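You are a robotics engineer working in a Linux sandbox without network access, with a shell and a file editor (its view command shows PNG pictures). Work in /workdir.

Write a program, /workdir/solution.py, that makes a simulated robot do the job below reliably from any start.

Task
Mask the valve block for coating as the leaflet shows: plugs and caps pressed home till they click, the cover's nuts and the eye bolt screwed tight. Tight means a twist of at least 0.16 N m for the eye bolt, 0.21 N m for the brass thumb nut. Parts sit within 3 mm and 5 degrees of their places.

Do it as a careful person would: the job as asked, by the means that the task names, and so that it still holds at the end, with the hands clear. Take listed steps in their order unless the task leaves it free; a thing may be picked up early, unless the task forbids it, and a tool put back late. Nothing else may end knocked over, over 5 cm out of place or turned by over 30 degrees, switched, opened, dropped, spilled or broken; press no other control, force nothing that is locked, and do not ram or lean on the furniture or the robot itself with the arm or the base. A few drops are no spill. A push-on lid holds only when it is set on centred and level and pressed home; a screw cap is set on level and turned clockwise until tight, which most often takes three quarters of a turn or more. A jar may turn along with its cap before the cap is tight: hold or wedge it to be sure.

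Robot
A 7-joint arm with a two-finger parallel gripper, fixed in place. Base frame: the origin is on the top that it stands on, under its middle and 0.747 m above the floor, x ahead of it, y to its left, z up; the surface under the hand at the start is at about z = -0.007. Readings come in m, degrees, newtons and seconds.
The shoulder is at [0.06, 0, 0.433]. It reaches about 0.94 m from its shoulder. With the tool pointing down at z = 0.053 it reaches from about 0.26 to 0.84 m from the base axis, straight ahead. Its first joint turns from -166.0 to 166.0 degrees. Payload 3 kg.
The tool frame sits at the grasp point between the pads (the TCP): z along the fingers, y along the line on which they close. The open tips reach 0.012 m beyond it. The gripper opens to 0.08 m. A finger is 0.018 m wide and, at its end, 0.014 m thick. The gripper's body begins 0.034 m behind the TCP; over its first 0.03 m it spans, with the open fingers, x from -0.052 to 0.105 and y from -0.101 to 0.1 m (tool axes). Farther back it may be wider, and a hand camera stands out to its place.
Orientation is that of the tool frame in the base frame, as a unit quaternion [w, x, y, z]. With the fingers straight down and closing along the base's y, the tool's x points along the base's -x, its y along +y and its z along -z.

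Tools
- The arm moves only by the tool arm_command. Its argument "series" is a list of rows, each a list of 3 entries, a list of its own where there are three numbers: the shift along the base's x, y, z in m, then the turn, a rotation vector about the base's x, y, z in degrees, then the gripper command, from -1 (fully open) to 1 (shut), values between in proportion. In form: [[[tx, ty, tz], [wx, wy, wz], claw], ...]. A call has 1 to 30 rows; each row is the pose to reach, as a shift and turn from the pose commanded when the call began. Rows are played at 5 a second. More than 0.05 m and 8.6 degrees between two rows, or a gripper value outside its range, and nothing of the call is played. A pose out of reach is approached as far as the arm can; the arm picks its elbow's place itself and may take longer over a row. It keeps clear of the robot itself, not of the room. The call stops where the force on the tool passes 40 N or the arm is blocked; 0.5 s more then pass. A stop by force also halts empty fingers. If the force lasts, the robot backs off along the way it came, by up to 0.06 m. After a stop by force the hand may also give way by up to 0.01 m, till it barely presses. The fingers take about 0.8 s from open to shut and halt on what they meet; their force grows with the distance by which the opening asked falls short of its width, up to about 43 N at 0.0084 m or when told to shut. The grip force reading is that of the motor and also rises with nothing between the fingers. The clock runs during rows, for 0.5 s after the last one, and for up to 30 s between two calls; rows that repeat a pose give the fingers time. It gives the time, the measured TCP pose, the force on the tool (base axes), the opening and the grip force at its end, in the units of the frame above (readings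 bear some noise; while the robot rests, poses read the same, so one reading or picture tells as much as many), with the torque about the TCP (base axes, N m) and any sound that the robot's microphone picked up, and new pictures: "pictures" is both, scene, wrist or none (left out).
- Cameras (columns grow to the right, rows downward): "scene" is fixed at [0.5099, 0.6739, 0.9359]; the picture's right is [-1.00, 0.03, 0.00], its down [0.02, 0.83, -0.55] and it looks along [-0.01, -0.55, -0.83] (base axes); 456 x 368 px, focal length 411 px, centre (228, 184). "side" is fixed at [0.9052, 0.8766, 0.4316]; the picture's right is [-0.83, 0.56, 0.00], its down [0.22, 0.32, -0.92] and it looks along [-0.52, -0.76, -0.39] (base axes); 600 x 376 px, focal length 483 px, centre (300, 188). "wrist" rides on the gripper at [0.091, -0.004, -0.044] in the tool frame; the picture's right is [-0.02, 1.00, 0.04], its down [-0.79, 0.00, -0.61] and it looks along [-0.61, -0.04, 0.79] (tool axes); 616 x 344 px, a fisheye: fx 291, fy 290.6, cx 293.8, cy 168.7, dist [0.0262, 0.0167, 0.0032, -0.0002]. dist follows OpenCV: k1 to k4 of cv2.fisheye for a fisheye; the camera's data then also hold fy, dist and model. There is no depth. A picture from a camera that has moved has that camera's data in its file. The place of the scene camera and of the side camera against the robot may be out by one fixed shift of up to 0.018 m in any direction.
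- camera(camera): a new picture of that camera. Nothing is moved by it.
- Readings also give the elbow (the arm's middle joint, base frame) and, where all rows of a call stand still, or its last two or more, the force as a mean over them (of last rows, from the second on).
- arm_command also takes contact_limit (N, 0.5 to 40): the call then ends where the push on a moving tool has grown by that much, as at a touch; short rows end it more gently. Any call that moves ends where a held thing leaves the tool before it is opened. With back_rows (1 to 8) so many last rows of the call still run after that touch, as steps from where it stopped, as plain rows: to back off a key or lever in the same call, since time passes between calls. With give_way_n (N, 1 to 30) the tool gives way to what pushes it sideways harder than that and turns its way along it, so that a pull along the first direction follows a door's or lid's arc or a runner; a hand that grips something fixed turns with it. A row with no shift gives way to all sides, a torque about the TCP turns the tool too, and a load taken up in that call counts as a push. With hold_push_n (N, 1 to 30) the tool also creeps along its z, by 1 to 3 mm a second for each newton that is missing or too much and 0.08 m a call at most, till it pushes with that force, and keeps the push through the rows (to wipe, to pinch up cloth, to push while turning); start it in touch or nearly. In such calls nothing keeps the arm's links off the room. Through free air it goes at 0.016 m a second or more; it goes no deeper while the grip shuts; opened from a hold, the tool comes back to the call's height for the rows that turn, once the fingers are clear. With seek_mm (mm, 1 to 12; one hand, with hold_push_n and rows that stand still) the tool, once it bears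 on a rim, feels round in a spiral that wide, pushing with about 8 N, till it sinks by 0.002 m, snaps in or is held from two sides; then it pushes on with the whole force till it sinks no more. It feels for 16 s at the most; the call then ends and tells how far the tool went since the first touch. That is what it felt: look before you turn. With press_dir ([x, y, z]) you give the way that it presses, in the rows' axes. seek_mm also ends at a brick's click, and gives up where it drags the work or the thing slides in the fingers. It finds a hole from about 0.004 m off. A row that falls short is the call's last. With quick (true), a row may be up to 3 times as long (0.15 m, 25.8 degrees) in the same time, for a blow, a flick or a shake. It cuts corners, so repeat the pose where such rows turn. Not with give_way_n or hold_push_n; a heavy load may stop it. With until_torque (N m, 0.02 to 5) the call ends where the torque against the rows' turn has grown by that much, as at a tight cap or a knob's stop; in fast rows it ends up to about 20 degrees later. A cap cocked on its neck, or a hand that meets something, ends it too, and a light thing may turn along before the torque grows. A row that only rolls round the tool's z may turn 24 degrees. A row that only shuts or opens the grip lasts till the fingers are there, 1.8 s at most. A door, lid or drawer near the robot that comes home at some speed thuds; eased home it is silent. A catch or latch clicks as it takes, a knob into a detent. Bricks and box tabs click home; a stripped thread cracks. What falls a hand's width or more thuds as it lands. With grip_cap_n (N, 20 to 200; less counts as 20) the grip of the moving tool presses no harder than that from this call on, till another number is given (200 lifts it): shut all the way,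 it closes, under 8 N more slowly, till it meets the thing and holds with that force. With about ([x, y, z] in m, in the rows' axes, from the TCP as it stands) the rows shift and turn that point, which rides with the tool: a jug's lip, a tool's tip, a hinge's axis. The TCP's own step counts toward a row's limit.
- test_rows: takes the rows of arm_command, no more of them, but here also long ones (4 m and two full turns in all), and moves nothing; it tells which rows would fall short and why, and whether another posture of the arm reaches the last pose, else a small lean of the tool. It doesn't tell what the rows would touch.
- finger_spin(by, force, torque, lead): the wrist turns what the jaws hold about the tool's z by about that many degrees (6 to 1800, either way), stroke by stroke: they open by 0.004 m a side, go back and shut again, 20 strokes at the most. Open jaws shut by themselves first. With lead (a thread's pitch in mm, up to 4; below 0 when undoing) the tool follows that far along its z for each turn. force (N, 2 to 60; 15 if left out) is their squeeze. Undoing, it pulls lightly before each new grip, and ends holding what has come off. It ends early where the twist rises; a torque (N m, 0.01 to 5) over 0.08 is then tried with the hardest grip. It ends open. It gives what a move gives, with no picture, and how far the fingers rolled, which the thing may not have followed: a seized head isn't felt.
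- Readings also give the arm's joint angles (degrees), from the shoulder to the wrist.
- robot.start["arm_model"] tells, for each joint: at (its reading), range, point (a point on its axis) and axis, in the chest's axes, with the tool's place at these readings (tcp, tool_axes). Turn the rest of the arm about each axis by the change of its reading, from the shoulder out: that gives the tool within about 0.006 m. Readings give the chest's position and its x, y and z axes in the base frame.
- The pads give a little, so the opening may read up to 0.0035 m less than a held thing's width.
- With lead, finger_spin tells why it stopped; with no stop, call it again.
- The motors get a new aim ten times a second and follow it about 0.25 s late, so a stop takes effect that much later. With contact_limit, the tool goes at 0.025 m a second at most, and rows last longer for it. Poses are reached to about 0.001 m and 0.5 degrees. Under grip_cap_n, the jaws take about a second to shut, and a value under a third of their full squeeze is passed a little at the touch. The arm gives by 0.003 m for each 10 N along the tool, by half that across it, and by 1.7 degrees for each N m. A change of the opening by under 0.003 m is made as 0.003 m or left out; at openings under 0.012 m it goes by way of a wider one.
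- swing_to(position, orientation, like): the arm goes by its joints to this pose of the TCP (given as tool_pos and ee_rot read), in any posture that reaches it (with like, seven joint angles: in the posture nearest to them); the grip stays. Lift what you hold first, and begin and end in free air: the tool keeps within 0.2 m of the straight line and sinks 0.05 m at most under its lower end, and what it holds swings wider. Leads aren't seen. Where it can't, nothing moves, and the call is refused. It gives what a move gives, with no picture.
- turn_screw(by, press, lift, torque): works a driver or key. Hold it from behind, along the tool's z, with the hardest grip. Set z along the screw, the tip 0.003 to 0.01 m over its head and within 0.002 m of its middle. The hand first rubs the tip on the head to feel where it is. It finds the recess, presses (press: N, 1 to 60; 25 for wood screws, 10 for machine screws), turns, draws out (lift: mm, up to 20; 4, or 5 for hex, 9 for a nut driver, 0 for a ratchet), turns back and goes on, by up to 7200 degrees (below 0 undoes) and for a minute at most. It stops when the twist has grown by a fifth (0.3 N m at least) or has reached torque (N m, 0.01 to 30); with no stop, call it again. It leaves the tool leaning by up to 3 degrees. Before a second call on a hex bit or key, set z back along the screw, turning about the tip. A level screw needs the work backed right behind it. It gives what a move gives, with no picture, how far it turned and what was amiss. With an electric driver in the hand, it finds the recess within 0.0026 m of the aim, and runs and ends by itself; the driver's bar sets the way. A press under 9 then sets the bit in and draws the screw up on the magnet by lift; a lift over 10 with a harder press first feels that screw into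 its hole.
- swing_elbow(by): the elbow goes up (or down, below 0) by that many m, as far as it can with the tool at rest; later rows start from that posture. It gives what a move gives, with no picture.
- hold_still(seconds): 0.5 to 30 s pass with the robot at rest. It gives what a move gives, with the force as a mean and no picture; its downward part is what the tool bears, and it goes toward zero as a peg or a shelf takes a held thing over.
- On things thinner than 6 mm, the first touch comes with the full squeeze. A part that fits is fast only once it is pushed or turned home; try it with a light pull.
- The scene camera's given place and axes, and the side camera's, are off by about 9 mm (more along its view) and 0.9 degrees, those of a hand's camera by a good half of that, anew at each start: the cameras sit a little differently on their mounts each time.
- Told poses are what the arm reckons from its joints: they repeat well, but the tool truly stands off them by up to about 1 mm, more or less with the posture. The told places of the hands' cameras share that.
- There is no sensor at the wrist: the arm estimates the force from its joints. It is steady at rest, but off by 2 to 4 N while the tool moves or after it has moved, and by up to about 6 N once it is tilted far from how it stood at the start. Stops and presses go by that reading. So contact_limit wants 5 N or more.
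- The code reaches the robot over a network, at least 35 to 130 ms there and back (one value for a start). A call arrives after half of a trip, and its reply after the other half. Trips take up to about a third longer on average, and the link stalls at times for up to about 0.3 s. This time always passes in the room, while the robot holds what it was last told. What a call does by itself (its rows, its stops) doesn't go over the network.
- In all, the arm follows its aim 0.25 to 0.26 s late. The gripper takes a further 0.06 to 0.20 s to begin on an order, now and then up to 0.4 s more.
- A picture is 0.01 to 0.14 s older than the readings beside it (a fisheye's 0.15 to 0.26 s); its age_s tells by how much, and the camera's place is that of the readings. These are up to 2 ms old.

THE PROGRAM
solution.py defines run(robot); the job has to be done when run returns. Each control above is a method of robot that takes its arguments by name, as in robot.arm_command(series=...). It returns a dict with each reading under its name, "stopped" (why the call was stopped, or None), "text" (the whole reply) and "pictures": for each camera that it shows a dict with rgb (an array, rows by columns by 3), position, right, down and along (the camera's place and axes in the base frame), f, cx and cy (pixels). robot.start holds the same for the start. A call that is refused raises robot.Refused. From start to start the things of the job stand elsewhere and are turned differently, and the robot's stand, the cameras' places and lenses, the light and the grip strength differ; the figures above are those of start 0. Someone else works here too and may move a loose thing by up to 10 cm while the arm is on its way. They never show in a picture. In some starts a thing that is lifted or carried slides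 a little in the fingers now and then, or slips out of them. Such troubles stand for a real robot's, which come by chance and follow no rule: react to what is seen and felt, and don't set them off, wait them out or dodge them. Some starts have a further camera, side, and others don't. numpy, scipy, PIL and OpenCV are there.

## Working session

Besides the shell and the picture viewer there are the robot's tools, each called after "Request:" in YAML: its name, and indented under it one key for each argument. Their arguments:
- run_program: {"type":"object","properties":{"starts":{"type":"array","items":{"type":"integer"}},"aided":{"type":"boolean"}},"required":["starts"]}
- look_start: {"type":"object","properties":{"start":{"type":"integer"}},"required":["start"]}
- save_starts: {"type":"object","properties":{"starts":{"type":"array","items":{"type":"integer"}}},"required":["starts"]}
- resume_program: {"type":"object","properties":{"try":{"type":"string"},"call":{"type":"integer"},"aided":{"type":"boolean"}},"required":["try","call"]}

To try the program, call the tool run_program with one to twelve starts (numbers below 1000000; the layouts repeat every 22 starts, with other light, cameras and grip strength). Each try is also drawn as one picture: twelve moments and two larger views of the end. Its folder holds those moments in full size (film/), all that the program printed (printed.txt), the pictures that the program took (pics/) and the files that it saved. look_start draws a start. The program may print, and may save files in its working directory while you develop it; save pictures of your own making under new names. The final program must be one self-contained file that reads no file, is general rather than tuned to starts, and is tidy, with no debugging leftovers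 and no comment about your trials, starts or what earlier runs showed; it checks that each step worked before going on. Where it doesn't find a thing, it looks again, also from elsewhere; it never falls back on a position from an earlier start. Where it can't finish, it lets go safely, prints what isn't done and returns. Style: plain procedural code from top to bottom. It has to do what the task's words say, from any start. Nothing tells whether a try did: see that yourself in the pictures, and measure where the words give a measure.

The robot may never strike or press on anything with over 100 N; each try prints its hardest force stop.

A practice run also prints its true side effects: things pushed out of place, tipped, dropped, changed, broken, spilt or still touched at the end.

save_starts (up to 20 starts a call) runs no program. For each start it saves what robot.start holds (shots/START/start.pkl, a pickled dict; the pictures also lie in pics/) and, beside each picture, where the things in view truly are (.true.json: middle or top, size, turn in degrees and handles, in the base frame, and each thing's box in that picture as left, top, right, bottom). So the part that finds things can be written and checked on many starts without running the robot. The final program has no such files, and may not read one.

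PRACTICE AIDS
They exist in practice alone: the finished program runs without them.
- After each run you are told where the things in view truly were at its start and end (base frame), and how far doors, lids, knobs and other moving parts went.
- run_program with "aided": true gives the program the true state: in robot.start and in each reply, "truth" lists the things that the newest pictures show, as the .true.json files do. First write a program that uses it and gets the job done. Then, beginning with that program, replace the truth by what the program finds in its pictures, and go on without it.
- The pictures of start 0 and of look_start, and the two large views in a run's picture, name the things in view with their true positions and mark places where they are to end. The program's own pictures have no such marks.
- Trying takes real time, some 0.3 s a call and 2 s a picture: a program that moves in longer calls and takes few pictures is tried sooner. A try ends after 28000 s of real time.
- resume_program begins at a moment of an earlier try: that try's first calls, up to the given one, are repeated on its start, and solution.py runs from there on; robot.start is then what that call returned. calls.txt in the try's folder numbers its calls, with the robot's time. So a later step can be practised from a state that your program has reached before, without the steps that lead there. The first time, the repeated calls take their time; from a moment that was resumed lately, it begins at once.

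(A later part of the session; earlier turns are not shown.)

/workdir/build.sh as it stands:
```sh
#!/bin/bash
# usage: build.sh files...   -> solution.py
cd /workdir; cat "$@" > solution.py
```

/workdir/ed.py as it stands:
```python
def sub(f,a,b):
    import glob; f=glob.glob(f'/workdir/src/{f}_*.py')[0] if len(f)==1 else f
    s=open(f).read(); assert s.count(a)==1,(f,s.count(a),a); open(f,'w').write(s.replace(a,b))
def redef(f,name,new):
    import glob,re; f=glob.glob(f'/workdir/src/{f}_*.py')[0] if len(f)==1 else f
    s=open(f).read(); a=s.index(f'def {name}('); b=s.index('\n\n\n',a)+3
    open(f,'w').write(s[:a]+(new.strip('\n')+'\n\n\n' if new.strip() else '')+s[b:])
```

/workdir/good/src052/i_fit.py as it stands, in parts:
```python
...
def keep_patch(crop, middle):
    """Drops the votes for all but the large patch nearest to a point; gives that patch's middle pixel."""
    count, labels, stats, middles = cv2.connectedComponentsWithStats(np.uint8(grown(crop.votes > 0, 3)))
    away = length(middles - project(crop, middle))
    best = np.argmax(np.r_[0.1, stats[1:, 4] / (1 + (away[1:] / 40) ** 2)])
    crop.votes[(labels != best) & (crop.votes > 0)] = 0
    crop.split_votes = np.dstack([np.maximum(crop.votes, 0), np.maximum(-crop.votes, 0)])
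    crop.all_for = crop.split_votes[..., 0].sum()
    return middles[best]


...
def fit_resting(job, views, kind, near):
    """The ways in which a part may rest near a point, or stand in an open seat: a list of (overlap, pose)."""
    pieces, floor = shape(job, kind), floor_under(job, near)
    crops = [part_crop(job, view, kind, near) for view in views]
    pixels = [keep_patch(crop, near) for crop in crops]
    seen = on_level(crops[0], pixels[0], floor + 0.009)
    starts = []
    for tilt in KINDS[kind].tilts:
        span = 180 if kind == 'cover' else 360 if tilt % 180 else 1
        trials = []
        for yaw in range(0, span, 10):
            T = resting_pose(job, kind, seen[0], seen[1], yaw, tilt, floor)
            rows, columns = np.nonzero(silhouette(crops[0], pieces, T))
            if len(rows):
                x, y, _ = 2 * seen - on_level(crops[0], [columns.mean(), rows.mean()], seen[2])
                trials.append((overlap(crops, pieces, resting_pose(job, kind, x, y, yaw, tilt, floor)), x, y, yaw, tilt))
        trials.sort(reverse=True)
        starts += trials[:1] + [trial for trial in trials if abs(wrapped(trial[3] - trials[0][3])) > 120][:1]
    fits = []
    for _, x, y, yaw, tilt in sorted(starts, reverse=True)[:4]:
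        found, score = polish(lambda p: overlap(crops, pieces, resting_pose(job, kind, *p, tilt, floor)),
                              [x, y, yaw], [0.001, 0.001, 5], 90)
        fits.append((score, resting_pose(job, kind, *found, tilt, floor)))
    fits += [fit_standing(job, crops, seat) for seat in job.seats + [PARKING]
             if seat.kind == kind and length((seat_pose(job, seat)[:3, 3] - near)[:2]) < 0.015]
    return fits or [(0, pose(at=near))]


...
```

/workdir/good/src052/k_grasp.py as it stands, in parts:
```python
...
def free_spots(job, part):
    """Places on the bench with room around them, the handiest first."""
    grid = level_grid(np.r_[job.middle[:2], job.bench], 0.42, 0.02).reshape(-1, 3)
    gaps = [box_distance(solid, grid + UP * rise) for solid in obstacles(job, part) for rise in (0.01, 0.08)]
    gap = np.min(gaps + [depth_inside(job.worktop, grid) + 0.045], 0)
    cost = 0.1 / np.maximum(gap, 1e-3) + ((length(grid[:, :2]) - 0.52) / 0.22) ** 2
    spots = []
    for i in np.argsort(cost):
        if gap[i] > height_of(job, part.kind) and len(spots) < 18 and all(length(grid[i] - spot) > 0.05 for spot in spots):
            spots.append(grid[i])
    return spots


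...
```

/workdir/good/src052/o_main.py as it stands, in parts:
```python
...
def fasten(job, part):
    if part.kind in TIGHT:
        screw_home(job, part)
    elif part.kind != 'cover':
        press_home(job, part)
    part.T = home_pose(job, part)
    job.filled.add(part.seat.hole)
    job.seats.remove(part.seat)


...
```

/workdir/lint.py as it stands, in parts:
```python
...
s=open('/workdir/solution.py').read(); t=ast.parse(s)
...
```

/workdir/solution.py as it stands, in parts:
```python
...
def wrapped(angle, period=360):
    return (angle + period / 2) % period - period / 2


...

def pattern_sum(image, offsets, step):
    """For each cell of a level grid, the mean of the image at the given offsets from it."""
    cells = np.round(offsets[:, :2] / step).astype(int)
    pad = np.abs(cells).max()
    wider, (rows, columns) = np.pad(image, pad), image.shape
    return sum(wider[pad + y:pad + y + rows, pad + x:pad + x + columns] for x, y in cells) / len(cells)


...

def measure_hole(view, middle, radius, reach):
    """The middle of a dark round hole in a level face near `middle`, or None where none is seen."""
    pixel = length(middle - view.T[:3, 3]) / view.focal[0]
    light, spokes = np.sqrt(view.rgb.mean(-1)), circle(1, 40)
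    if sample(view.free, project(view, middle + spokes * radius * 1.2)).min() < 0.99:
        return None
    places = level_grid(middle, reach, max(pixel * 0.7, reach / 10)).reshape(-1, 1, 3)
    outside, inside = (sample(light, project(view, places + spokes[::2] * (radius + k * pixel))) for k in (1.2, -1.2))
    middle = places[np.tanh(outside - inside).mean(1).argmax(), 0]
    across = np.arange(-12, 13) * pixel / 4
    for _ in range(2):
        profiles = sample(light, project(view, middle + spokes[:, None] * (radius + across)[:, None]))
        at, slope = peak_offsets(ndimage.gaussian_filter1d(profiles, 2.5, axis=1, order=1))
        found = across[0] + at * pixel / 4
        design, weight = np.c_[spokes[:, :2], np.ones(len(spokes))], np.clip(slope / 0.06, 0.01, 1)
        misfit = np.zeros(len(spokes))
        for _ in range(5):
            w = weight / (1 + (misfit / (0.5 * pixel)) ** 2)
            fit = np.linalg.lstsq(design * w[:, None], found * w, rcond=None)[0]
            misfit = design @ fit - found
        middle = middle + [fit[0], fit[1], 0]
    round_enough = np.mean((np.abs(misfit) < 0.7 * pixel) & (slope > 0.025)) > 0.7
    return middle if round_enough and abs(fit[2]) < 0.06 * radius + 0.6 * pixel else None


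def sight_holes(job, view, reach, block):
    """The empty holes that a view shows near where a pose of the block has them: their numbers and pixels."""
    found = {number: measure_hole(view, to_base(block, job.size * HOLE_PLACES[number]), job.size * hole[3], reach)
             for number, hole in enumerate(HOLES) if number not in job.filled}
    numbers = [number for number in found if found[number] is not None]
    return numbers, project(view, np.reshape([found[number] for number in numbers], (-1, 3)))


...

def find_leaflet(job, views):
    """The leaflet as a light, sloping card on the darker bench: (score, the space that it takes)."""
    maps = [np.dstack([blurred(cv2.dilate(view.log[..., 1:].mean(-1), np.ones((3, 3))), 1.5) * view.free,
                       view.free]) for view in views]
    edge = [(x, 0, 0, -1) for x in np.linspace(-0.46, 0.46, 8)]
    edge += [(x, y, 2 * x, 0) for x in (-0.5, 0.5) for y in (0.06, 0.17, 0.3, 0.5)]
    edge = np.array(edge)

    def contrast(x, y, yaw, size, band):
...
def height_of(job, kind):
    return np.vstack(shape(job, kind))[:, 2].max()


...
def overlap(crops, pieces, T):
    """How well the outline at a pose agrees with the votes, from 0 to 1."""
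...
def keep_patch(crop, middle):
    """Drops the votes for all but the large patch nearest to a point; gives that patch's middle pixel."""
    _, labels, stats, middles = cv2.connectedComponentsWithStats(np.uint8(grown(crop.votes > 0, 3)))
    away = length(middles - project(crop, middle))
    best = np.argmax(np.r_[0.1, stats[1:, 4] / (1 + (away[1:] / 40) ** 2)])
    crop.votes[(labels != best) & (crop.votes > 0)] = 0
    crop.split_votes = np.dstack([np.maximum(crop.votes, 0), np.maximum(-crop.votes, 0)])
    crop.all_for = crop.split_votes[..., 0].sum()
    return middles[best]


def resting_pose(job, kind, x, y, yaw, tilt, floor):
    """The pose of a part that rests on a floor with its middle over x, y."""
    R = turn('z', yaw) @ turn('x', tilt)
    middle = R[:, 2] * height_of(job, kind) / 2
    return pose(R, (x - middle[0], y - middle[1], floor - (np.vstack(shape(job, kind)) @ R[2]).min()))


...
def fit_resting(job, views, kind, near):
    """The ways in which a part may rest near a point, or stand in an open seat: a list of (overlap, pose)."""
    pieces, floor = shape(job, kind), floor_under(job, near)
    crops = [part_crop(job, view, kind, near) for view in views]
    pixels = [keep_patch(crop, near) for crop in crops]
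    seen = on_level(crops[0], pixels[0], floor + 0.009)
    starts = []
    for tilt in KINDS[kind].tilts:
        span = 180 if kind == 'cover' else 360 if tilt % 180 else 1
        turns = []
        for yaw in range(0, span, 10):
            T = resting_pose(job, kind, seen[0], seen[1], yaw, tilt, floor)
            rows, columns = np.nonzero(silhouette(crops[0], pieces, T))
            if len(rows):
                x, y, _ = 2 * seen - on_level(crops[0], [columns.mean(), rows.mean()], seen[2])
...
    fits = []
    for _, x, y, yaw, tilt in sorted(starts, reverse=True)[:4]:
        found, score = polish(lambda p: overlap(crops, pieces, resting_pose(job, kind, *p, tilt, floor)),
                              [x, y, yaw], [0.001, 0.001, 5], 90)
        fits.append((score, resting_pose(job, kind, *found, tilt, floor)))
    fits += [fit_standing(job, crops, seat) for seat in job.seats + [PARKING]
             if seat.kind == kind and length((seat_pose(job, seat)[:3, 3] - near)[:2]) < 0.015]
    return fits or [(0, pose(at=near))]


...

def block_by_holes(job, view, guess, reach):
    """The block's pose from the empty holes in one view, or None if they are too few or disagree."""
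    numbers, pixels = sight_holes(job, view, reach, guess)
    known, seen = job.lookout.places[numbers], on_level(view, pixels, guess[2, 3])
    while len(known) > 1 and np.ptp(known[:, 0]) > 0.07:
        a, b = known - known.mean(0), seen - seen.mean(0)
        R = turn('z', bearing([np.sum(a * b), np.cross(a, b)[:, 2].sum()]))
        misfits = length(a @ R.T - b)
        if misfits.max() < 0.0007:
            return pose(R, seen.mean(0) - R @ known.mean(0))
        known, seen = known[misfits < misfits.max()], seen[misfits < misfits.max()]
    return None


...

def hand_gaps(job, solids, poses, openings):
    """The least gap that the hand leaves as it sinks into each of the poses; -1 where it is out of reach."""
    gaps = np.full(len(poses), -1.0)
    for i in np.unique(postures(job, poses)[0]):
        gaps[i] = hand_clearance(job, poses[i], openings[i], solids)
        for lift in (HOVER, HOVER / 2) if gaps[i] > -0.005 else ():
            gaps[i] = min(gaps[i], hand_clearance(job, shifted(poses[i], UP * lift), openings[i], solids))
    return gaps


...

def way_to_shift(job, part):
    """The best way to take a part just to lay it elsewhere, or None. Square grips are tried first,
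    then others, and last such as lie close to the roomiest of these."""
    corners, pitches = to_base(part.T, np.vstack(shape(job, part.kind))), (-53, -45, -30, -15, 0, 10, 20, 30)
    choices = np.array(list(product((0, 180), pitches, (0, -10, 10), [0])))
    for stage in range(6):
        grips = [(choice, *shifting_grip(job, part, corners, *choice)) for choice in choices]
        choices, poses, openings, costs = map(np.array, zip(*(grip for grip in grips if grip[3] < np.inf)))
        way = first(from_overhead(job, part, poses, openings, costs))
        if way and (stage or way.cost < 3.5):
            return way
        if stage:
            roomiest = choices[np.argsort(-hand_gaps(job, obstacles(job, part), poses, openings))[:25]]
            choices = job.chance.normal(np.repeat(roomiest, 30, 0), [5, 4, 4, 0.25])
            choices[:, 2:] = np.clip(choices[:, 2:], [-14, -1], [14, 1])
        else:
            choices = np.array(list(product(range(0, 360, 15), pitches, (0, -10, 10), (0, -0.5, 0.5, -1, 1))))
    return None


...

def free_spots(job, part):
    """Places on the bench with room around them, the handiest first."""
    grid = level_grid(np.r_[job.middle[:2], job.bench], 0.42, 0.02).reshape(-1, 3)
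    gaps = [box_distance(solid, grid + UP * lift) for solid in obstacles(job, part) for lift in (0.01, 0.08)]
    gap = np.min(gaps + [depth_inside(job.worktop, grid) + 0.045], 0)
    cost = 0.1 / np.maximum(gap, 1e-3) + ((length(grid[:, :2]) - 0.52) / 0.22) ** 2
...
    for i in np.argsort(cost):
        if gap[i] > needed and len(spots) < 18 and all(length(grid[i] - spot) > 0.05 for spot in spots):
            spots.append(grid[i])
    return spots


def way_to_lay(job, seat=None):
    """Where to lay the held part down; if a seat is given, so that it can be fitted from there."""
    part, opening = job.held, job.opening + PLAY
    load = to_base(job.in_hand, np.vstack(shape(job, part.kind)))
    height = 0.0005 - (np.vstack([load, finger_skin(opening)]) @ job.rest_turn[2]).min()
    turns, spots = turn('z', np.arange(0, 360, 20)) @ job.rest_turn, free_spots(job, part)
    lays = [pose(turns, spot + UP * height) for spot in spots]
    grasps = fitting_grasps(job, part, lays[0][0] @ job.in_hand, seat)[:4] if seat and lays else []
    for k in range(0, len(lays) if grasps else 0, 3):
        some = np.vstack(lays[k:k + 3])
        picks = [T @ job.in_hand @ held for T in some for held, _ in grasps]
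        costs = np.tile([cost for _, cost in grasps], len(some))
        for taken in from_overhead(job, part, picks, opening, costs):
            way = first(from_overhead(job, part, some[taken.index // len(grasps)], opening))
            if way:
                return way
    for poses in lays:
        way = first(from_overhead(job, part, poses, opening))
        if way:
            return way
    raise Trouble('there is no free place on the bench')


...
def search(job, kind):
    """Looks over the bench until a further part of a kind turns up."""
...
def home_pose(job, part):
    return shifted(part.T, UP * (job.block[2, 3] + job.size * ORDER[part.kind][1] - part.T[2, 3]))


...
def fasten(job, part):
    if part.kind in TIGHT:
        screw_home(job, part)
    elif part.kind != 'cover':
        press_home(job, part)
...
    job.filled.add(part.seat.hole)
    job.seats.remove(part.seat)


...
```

```bash
cd /workdir && cat src/c_arm.py src/d_space.py; sed -n 100,141p src/h_parts.py
```

```text
# ---------------------------------------------------------------- the arm's shape and postures

SHOULDER = np.array([0.06, 0, 0.433])
UPPER_ARM = np.array([0.0825, 0, 0.316])
FOREARM = np.array([-0.0825, 0, 0.384])
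WRIST_TO_TCP = np.array([-0.088, 0, 0.207])
FULL_OPENING = 0.08
TIP = 0.012

STAND = [box(pose(), (-0.22, -0.135, 0.065), (0.148, 0.23, 0.103)),
         box(pose(), (-0.1, -0.1, -0.02), (0.11, 0.1, 0.07)),
         box(pose(), (-0.08, -0.08, 0.1), (0.135, 0.08, 0.25)),
         box(pose(), (-0.2, 0.14, 0.1), (-0.12, 0.22, 1.3))]
COLUMN = box(pose(), (-0.01, -0.07, 0.2), (0.13, 0.07, 0.5))
HAND = [box(pose(), (-0.018, -0.101, -0.05), (0.018, 0.101, -0.034)),
        box(pose(), (-0.022, -0.104, -0.075), (0.022, 0.101, -0.045)),
        box(pose(), (-0.03, -0.104, -0.105), (0.03, 0.101, -0.075)),
        box(pose(), (-0.036, -0.095, -0.145), (0.036, 0.085, -0.105)),
        box(pose(), (-0.052, -0.016, -0.08), (-0.028, 0.016, -0.045)),
        box(pose(turn('y', -35), (0.088, 0, -0.066)), (-0.013, -0.02, -0.015), (0.017, 0.02, 0.014)),
        box(pose(turn('y', -25), (0.055, 0, -0.082)), (-0.03, -0.01, -0.006), (0.03, 0.01, 0.006))]
FINGER = [box(pose(), (-0.009, 0, -0.008), (0.009, 0.014, TIP)),
          box(pose(), (-0.0095, 0.008, -0.014), (0.0095, 0.02, -0.008)),
          box(pose(), (-0.0105, 0.011, -0.034), (0.0105, 0.026, -0.016))]
HAND_SKIN = np.vstack([box_skin(solid, 0.009) for solid in HAND])
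FINGER_SKIN = np.vstack([box_skin(solid, 0.005) for solid in FINGER])


def finger_skin(opening):
    finger = FINGER_SKIN + [0, opening / 2, 0]
    return np.vstack([finger, finger * [1, -1, 1]])


def arm_chain(q):
    """The tool's pose at joint angles q, and balls (middles, radii) that enclose the links."""
    R3 = turn('z', q[0]) @ turn('y', q[1]) @ turn('z', q[2])
    R4 = R3 @ turn('y', q[3])
    R5 = R4 @ turn('z', q[4])
    R6 = R5 @ turn('y', q[5])
    elbow = SHOULDER + R3 @ UPPER_ARM
    wrist = elbow + R4 @ FOREARM
    on_forearm = np.array([[0, 0, -0.3, 0.068], [0, 0, -0.23, 0.066], [0, 0.05, -0.16, 0.055],
                           [0, 0.075, -0.09, 0.045], [0, 0.075, -0.01, 0.062], [0, 0.01, 0, 0.066]])
    on_wrist = np.array([[-0.045, 0, 0, 0.062], [-0.088, 0, -0.03, 0.06], [-0.088, 0, 0.01, 0.056],
                         [-0.088, 0, 0.05, 0.052], [-0.088, 0, 0.085, 0.05]])
    middles = np.vstack([elbow, wrist + on_forearm[:, :3] @ R5.T, wrist + on_wrist[:, :3] @ R6.T])
    radii = np.r_[0.115, on_forearm[:, 3], on_wrist[:, 3]]
    return pose(R6 @ turn('z', q[6]), wrist + R6 @ WRIST_TO_TCP), middles, radii


def postures(job, poses):
    """Joint angles that reach the poses, with the last joint tried in steps: (pose's index, angles)."""
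    steps = np.arange(job.limits[6, 0] + 5, job.limits[6, 1] - 4, 3.0)
    index, q7 = np.repeat(np.arange(len(poses)), len(steps)), np.tile(steps, len(poses))
    R6 = poses[index, :3, :3] @ turn('z', -q7)
    back = np.einsum('nji,nj->ni', R6, SHOULDER - poses[index, :3, 3]) + WRIST_TO_TCP
    a, b = length(UPPER_ARM), length(FOREARM)
    cosine = (length(back) ** 2 - a * a - b * b) / (2 * a * b)
    q4 = angle_between(UPPER_ARM, FOREARM) + np.degrees(np.arccos(np.clip(cosine, -1, 1)))
    span = -(turn('y', -q4) @ UPPER_ARM + FOREARM)
    sine = -back[:, 1] / span[:, 0]
    twice = np.repeat(np.flatnonzero((cosine < 0.985) & (np.abs(sine) < 1)), 2)
    index, q7, q4, R6, back, span = (v[twice] for v in (index, q7, q4, R6, back, span))
    q5 = np.degrees(np.arcsin(sine[twice]))
    q5[1::2] = wrapped(180 - q5[1::2])
    q6 = wrapped(np.degrees(np.arctan2(np.cos(np.radians(q5)) * span[:, 0], span[:, 2])
                            - np.arctan2(back[:, 0], back[:, 2])))
    R3 = R6 @ turn('y', -q6) @ turn('z', -q5) @ turn('y', -q4)
    q1 = np.degrees(np.arctan2(R3[:, 1, 2], R3[:, 0, 2]))
    q2 = np.degrees(np.arccos(np.clip(R3[:, 2, 2], -1, 1)))
    q3 = np.degrees(np.arctan2(R3[:, 2, 1], -R3[:, 2, 0]))
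    q = np.vstack([np.c_[q1, q2, q3, q4, q5, q6, q7],
                   np.c_[wrapped(q1 + 180), -q2, wrapped(q3 + 180), q4, q5, q6, q7]])
    good = (joint_room(job, q).min(1) > 4) & (np.abs(q[:, 2]) < 100)
    return np.tile(index, 2)[good], q[good]


def joint_room(job, q):
    return np.minimum(q - job.limits[:, 0], job.limits[:, 1] - q)


def strain(job, q):
    """How awkward postures are: near their limits, twisted, stretched, far from the present one,
    or like one in which a step has failed."""
    cramped = (np.maximum(1 - joint_room(job, q) / 22, 0) ** 2).sum(-1)
    twisted = (q[..., 2] / 70) ** 2 + 0.5 * (q[..., 4] / 120) ** 2
    stretched = np.maximum(1 - (q[..., 3] - 35) / 25, 0) ** 2
    far = np.abs(q - job.q) @ [1, 1, 1, 1, 0.6, 0.6, 0.5] / 400
    failed = sum(np.abs(q - other).max(-1) < 25 for other in job.failed_postures)
    return 1.5 * cramped + twisted + stretched + far + 2 * failed


def nearest_posture(job, T, q):
    """The posture for a pose that the arm reaches smoothly from q, or None."""
    _, found = postures(job, T[None])
    if len(found) == 0:
        return None
    best = found[np.argmin(length(found - q))]
    return best if np.abs(best - q).max() < 35 else None


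def raised(job, q, by):
    """A posture close to q with the TCP shifted by a vector; the tool may turn a little."""
    goal = arm_chain(q)[0][:3, 3] + by
    for _ in range(4):
        T = arm_chain(q)[0]
        moved = [arm_chain(q + step)[0] for step in np.eye(7)]
        J = np.array([np.r_[M[:3, 3] - T[:3, 3], 0.001 * turn_vector(M[:3, :3] @ T[:3, :3].T)]
                      for M in moved]).T
        q = q + J.T @ np.linalg.solve(J @ J.T + 3e-7 * np.eye(6), np.r_[goal - T[:3, 3], 0, 0, 0])
        q = np.clip(q, job.limits[:, 0] + 5, job.limits[:, 1] - 5)
        q[3] = max(q[3], 40)
    return q


# ---------------------------------------------------------------- free space

WIDE_OPEN = 0.03
WALL_GAP = 0.14


def padded(solid, by):
    return Record(T=solid.T, half=solid.half + by)


def extend_room(job, points):
    """Walls are taken to be at least WALL_GAP beyond the hull of all that is known to be in the room."""
    job.room = ConvexHull(np.vstack([job.room.points, np.reshape(points, (-1, 3))[:, :2]]))


def depth_inside(hull, points):
    return -(points[..., :2] @ hull.equations[:, :2].T + hull.equations[:, 2]).max(-1)


def wall_distance(job, points):
    return WALL_GAP + depth_inside(job.room, points)


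def furniture(job):
    """The large things that both the arm and the hand have to keep clear of."""
    solids = [padded(solid, 0.001) for solid in STAND]
    if job.leaflet is None:
        return solids + [box(pose(), (-1, -1, 0), (1.2, 1, 0.29))]
    solids += [block_body(job), padded(job.leaflet, 0.015)]
    return solids + ([padded(job.holder, 0.003)] if job.holder else [])


def obstacles(job, without=None):
    """All boxes that the hand has to keep clear of."""
    if job.leaflet is None:
        return furniture(job)
    parts = [solid for part in job.parts if part is not without and part is not job.held
             for solid in part_boxes(job, part)]
    return furniture(job) + block_fittings(job) + parts


def hand_clearance(job, T, opening, solids):
    """How far the hand stays from the boxes, and all but its fingers from the bench and the walls."""
    fingers = to_base(T, finger_skin(opening))
    body = to_base(T, HAND_SKIN)
    least = min(WIDE_OPEN, body[:, 2].min() - job.bench, wall_distance(job, body[::7]).min())
    for points, reach, spare in ((fingers, 0.04 + opening / 2, 0), (body, 0.13, 0.001)):
        middle, lowest = points.mean(0), points[:, 2].min()
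        for solid in solids + [COLUMN]:
            top = solid.T[2, 3] + np.abs(solid.T[2, :3]) @ solid.half
            if top > lowest - least - spare and box_distance(solid, middle) < reach + least:
                near = points[points[:, 2] <= top + least + spare]
                least = min(least, box_distance(solid, near).min() - spare)
                if least < -0.01:
                    return least
    return least


def arm_clearance(job, q):
    _, middles, radii = arm_chain(q)
    gaps = [box_distance(solid, middles) - radii for solid in furniture(job)]
    gaps += [middles[:, 2] - radii - job.bench - 0.025, wall_distance(job, middles) - radii + 0.015]
    gaps += [(box_distance(solid, middles) - radii)[4:] - 0.015 for solid in (STAND[2], COLUMN)]
    return min(WIDE_OPEN, np.concatenate(gaps).min())


def clearance(job, q, solids):
    """The least gap that the arm, the hand and what it holds leave in a posture."""
    T = arm_chain(q)[0]
    gaps = [arm_clearance(job, q), hand_clearance(job, T, job.opening, solids), T[2, 3] - 0.016 - job.bench]
    if job.held:
        load = to_base(T @ job.in_hand, np.vstack(shape(job, job.held.kind))[::3])
        gaps += [load[:, 2].min() - job.bench] + [box_distance(solid, load).min() for solid in solids]
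    return min(gaps)


def reachable(job, poses, costs):
    """Yields those of the poses that the arm reaches, each with its best posture, the cheapest first."""
    index, q = postures(job, poses)
    cost, untried = np.asarray(costs)[index] + strain(job, q), np.ones(len(q), bool)
    for k in np.argsort(cost):
        if untried[k]:
            clear, same = arm_clearance(job, q[k]) > 0.008, np.flatnonzero(index == index[k])
            untried[same[clear | (np.abs(q[same] - q[k]).max(1) < 12)]] = False
            if clear:
                yield Record(index=index[k], T=poses[index[k]], q=q[k], cost=cost[k])


def leg_is_clear(job, a, b, solids):
    """Whether the joints can go straight from a to b; gaps may be as narrow as at the leg's ends."""
    ends = [(arm_chain(q)[0][:3, 3], clearance(job, q, solids)) for q in (a, b)]
    count = int(np.abs(b - a) @ [0.8, 0.8, 0.7, 0.6, 0.25, 0.25, 0.15]) + 3
    for share in sorted(np.linspace(0, 1, count)[1:-1], key=lambda s: s * 7 % 1):
        q = a + share * (b - a)
        at = arm_chain(q)[0][:3, 3]
        needed = min([0.02] + [gap - 0.002 + 0.1 * length(at - end) for end, gap in ends])
        if clearance(job, q, solids) < needed:
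            return False
    return True


def waypoints(job, ends):
    """Postures by which the arm may get from one end to the other: lifted, drawn back, or tucked in."""
    stops, places = [], [arm_chain(q)[0] for q in ends]
    for q, T in zip(ends, places):
        outward, inward = unit(T[:3, 3] * [1, 1, 0]), job.middle + UP * 0.2 - T[:3, 3]
        stops += [raised(job, q, by) for by in (
            UP * 0.05, UP * 0.1, UP * 0.18, UP * 0.28, -0.06 * T[:3, 2], -0.15 * T[:3, 2], inward / 2, inward,
            -0.08 * outward + 0.02 * UP, -0.2 * outward + 0.04 * UP, inward - 0.08 * UP,
            0.06 * outward + 0.03 * UP, 0.14 * outward + 0.1 * UP, 0.2 * outward + 0.25 * UP)]
    azimuths = np.linspace(bearing(places[0][:, 3]), bearing(places[1][:, 3]), 3)
    return stops + [np.array([azimuth, 5, 0, 135, 0, 40, q7])
                    for azimuth in azimuths for q7 in np.linspace(ends[0][6], ends[1][6], 3)]


def shortest_way(job, stops, solids):
    """The stops along the shortest chain of clear legs from the first stop to the second, or None.
    A part is rather carried low, and over the middle of the bench."""
    places = np.array([arm_chain(q)[0][:3, 3] for q in stops])
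    tolls = bool(job.held) * 3000 * np.maximum(places[:, 2] - 0.07, 0) * length(places - job.middle)
    lengths = length(stops[:, None] - stops) + 25 + tolls[:, None] + tolls
    clear = np.zeros(lengths.shape, bool)
    while True:
        before = dijkstra(lengths, indices=1, return_predecessors=True)[1]
        if before[0] < 0:
            return None
        chain = [0]
        while chain[-1] != 1:
            chain.append(before[chain[-1]])
        for a, b in zip(chain, chain[1:]):
            clear[a, b] = clear[a, b] or leg_is_clear(job, stops[a], stops[b], solids)
            if not clear[a, b]:
                lengths[a, b] = lengths[b, a] = 0
                break
        else:
            return list(stops[chain[1:]])


def route(job, goal):
    """Postures that lead from the present one to `goal` through free space, or None."""
    solids, ends = obstacles(job), [job.q, goal]
    if leg_is_clear(job, *ends, solids):
        return [goal]
    planned = waypoints(job, ends)
    scattered = np.repeat(planned + 8 * ends, 3, 0)
    scattered = np.clip(job.chance.normal(scattered, 12), job.limits[:, 0] + 5, job.limits[:, 1] - 5)
    for stops in (planned, planned + [q for q in scattered if q[3] > 40]):
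        way = shortest_way(job, np.array(ends + [q for q in stops if clearance(job, q, solids) > 0.012]), solids)
        if way:
            return way
    return None



def covered_by(job, view, parts):
    """The pixels that parts cover, with a margin of about 2 mm."""
    margin = 0.002 * np.vstack([circle(1, 6), UP, -UP])[:, None]
    return outline_mask(view, [(to_base(part.T, piece[::2]) + margin).reshape(-1, 3)
                               for part in parts for piece in shape(job, part.kind)
                               if angle_between(view.T[:3, 2], part.at - view.T[:3, 3]) < 70], 1)


def bare_top(job, view, holes):
    """The pixels that show the plain top of the block around the eye bolt's hole, or what lies on it,
    without the holes of the given numbers."""
    strip = box(job.block, job.size * BLOCK * [-0.255, -0.48, 0], job.size * BLOCK * [0.1, 0.48, 0])
    rims = [to_base(job.block, job.size * (circle(radius + 0.0025) + [x, y, 0]))
            for number, (_, x, y, radius) in enumerate(HOLES) if number in holes]
    fitted = covered_by(job, view, [part for part in job.parts if is_fitted(job, part)])
    return hidden_by(view, [strip], 0) & ~outline_mask(view, rims) & ~fitted & (view.free > 0.5)


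def shiny_patches(job, view, bare):
    """The pixels where metal shows on the bare top, which is smooth elsewhere."""
    mm = view.focal[0] / length(1000 * (view.T[:3, 3] - job.block[:3, 3]))

    def mean(image, reach):
        return blurred(image * np.float32(bare), reach * mm) / (blurred(np.float32(bare), reach * mm) + 1e-6)

    light = view.log.mean(-1)
    uneven = bare & (mean(np.minimum(np.abs(mean(light, 0.4) - mean(light, 1.5)) / 0.04, 1), 1.2) > 0.53)
    return bare & grown(grown(uneven, round(2 * mm)) | ~bare, -round(3.2 * mm))


def spot_eye_bolt(job, view):
    """The eye bolt on the block, where its colour does not tell, in a list like that of spot_parts."""
    sight = view.T[:3, 3] - job.block[:3, 3]
    if len(job.seats) != 1 or length(sight) > 0.32 or angle_between(sight, np.array([UP, -view.T[:3, 2]])).max() > 40:
        return []
    patches = shiny_patches(job, view, bare_top(job, view, range(len(HOLES))))
    _, _, stats, middles = cv2.connectedComponentsWithStats(np.uint8(patches))
    largest = np.argmax(np.r_[70, stats[1:, 4] * (1000 * length(sight) / view.focal[0]) ** 2])
    return [('eye bolt', on_level(view, middles[largest], job.block[2, 3] + 0.015))] if largest else []
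```

```bash
cd /workdir && cat > e_.py <<'EOF'
from ed import *
import glob,re
def rename(f,name,old,new):
    f=glob.glob(f'/workdir/src/{f}_*.py')[0]; s=open(f).read()
    a=s.index(f'def {name}('); b=s.index('\n\n\n',a)
    body=s[a:b]
    parts=body.split('"""')
    parts[::2]=[re.sub(r'\b'+old+r'\b',new,p) for p in parts[::2]]
    assert not re.search(r'\b'+new+r'\b',''.join(body.split('"""')[::2])),(name,new)
    open(f,'w').write(s[:a]+'"""'.join(parts)+s[b:])
rename('b','sample','padded','table')
rename('e','look_at','rise','row')
rename('f','pattern_sum','padded','wider')
for n in ('measure_hole','sight_holes'): rename('f',n,'search','reach')
rename('j','block_by_holes','search','reach')
rename('k','hand_gaps','rise','lift')
rename('k','free_spots','rise','lift')
rename('k','way_to_lay','pick','taken')
rename('f','measure_hole','trials','places')
rename('g','find_leaflet','trials','guesses')
rename('k','way_to_shift','trials','choices'); rename('k','way_to_shift','trial','choice')
sub('i','    count, labels, stats, middles = cv2.connectedComponentsWithStats(np.uint8(grown','    _, labels, stats, middles = cv2.connectedComponentsWithStats(np.uint8(grown')
sub('i','''        trials = []
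''','''        turns = []
''')
sub('i','''                trials.append((overlap(crops, pieces, resting_pose(job, kind, x, y, yaw, tilt, floor)), x, y, yaw, tilt))
        trials.sort(reverse=True)
        starts += trials[:1] + [trial for trial in trials if abs(wrapped(trial[3] - trials[0][3])) > 120][:1]
''','''                turns.append((overlap(crops, pieces, resting_pose(job, kind, x, y, yaw, tilt, floor)), x, y, yaw, tilt))
        turns.sort(reverse=True)
        starts += turns[:1] + [other for other in turns if abs(wrapped(other[3] - turns[0][3])) > 120][:1]
''')
sub('k','''    spots = []
    for i in np.argsort(cost):
        if gap[i] > height_of(job, part.kind) and len(spots) < 18''','''    spots, needed = [], height_of(job, part.kind)
    for i in np.argsort(cost):
        if gap[i] > needed and len(spots) < 18''')
sub('o','''    part.T = home_pose(job, part)
''','''    part.T, job.clicked = home_pose(job, part), False
''')
EOF
python3 e_.py && ./build.sh src/*.py && python3 lint.py | cut -c1-300 && python3 -c "import solution" && grep -n "search=" solution.py; tail -c 200 solution.py | cat -A | tail -3; cp solution.py good/final_a.py
```

```text
unused top ['run']
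undefined top solid
undefined top _
undefined top x
undefined top y
set never read ['atol', 'contact_limit', 'default', 'endpoint', 'f_scale', 'fatol', 'grip_cap_n', 'hold_push_n', 'indexing', 'indices', 'initial_simplex', 'keepdims', 'key', 'lead', 'like', 'loss', 'maxfev', 'method', 'minlength', 'orientation', 'position', 'press_dir', 'rcond', 'return_predecessors
long []
words [(2202, "print(f'While freeing the hand: {trouble}.')"), (2218, "print(f'Trying again, since {trouble}.')"), (2229, "print(f'Looking over the bench again, since {trouble}.')"), (2247, 'print(f\'Stopped, since {trouble}. Not fitted: {", ".join(seat.kind for seat in job.seats) '), (2254, "print(
        rise(job)$
    except Trouble as trouble:$
        print(f'The hand stays where it is, since {trouble}.')$
```

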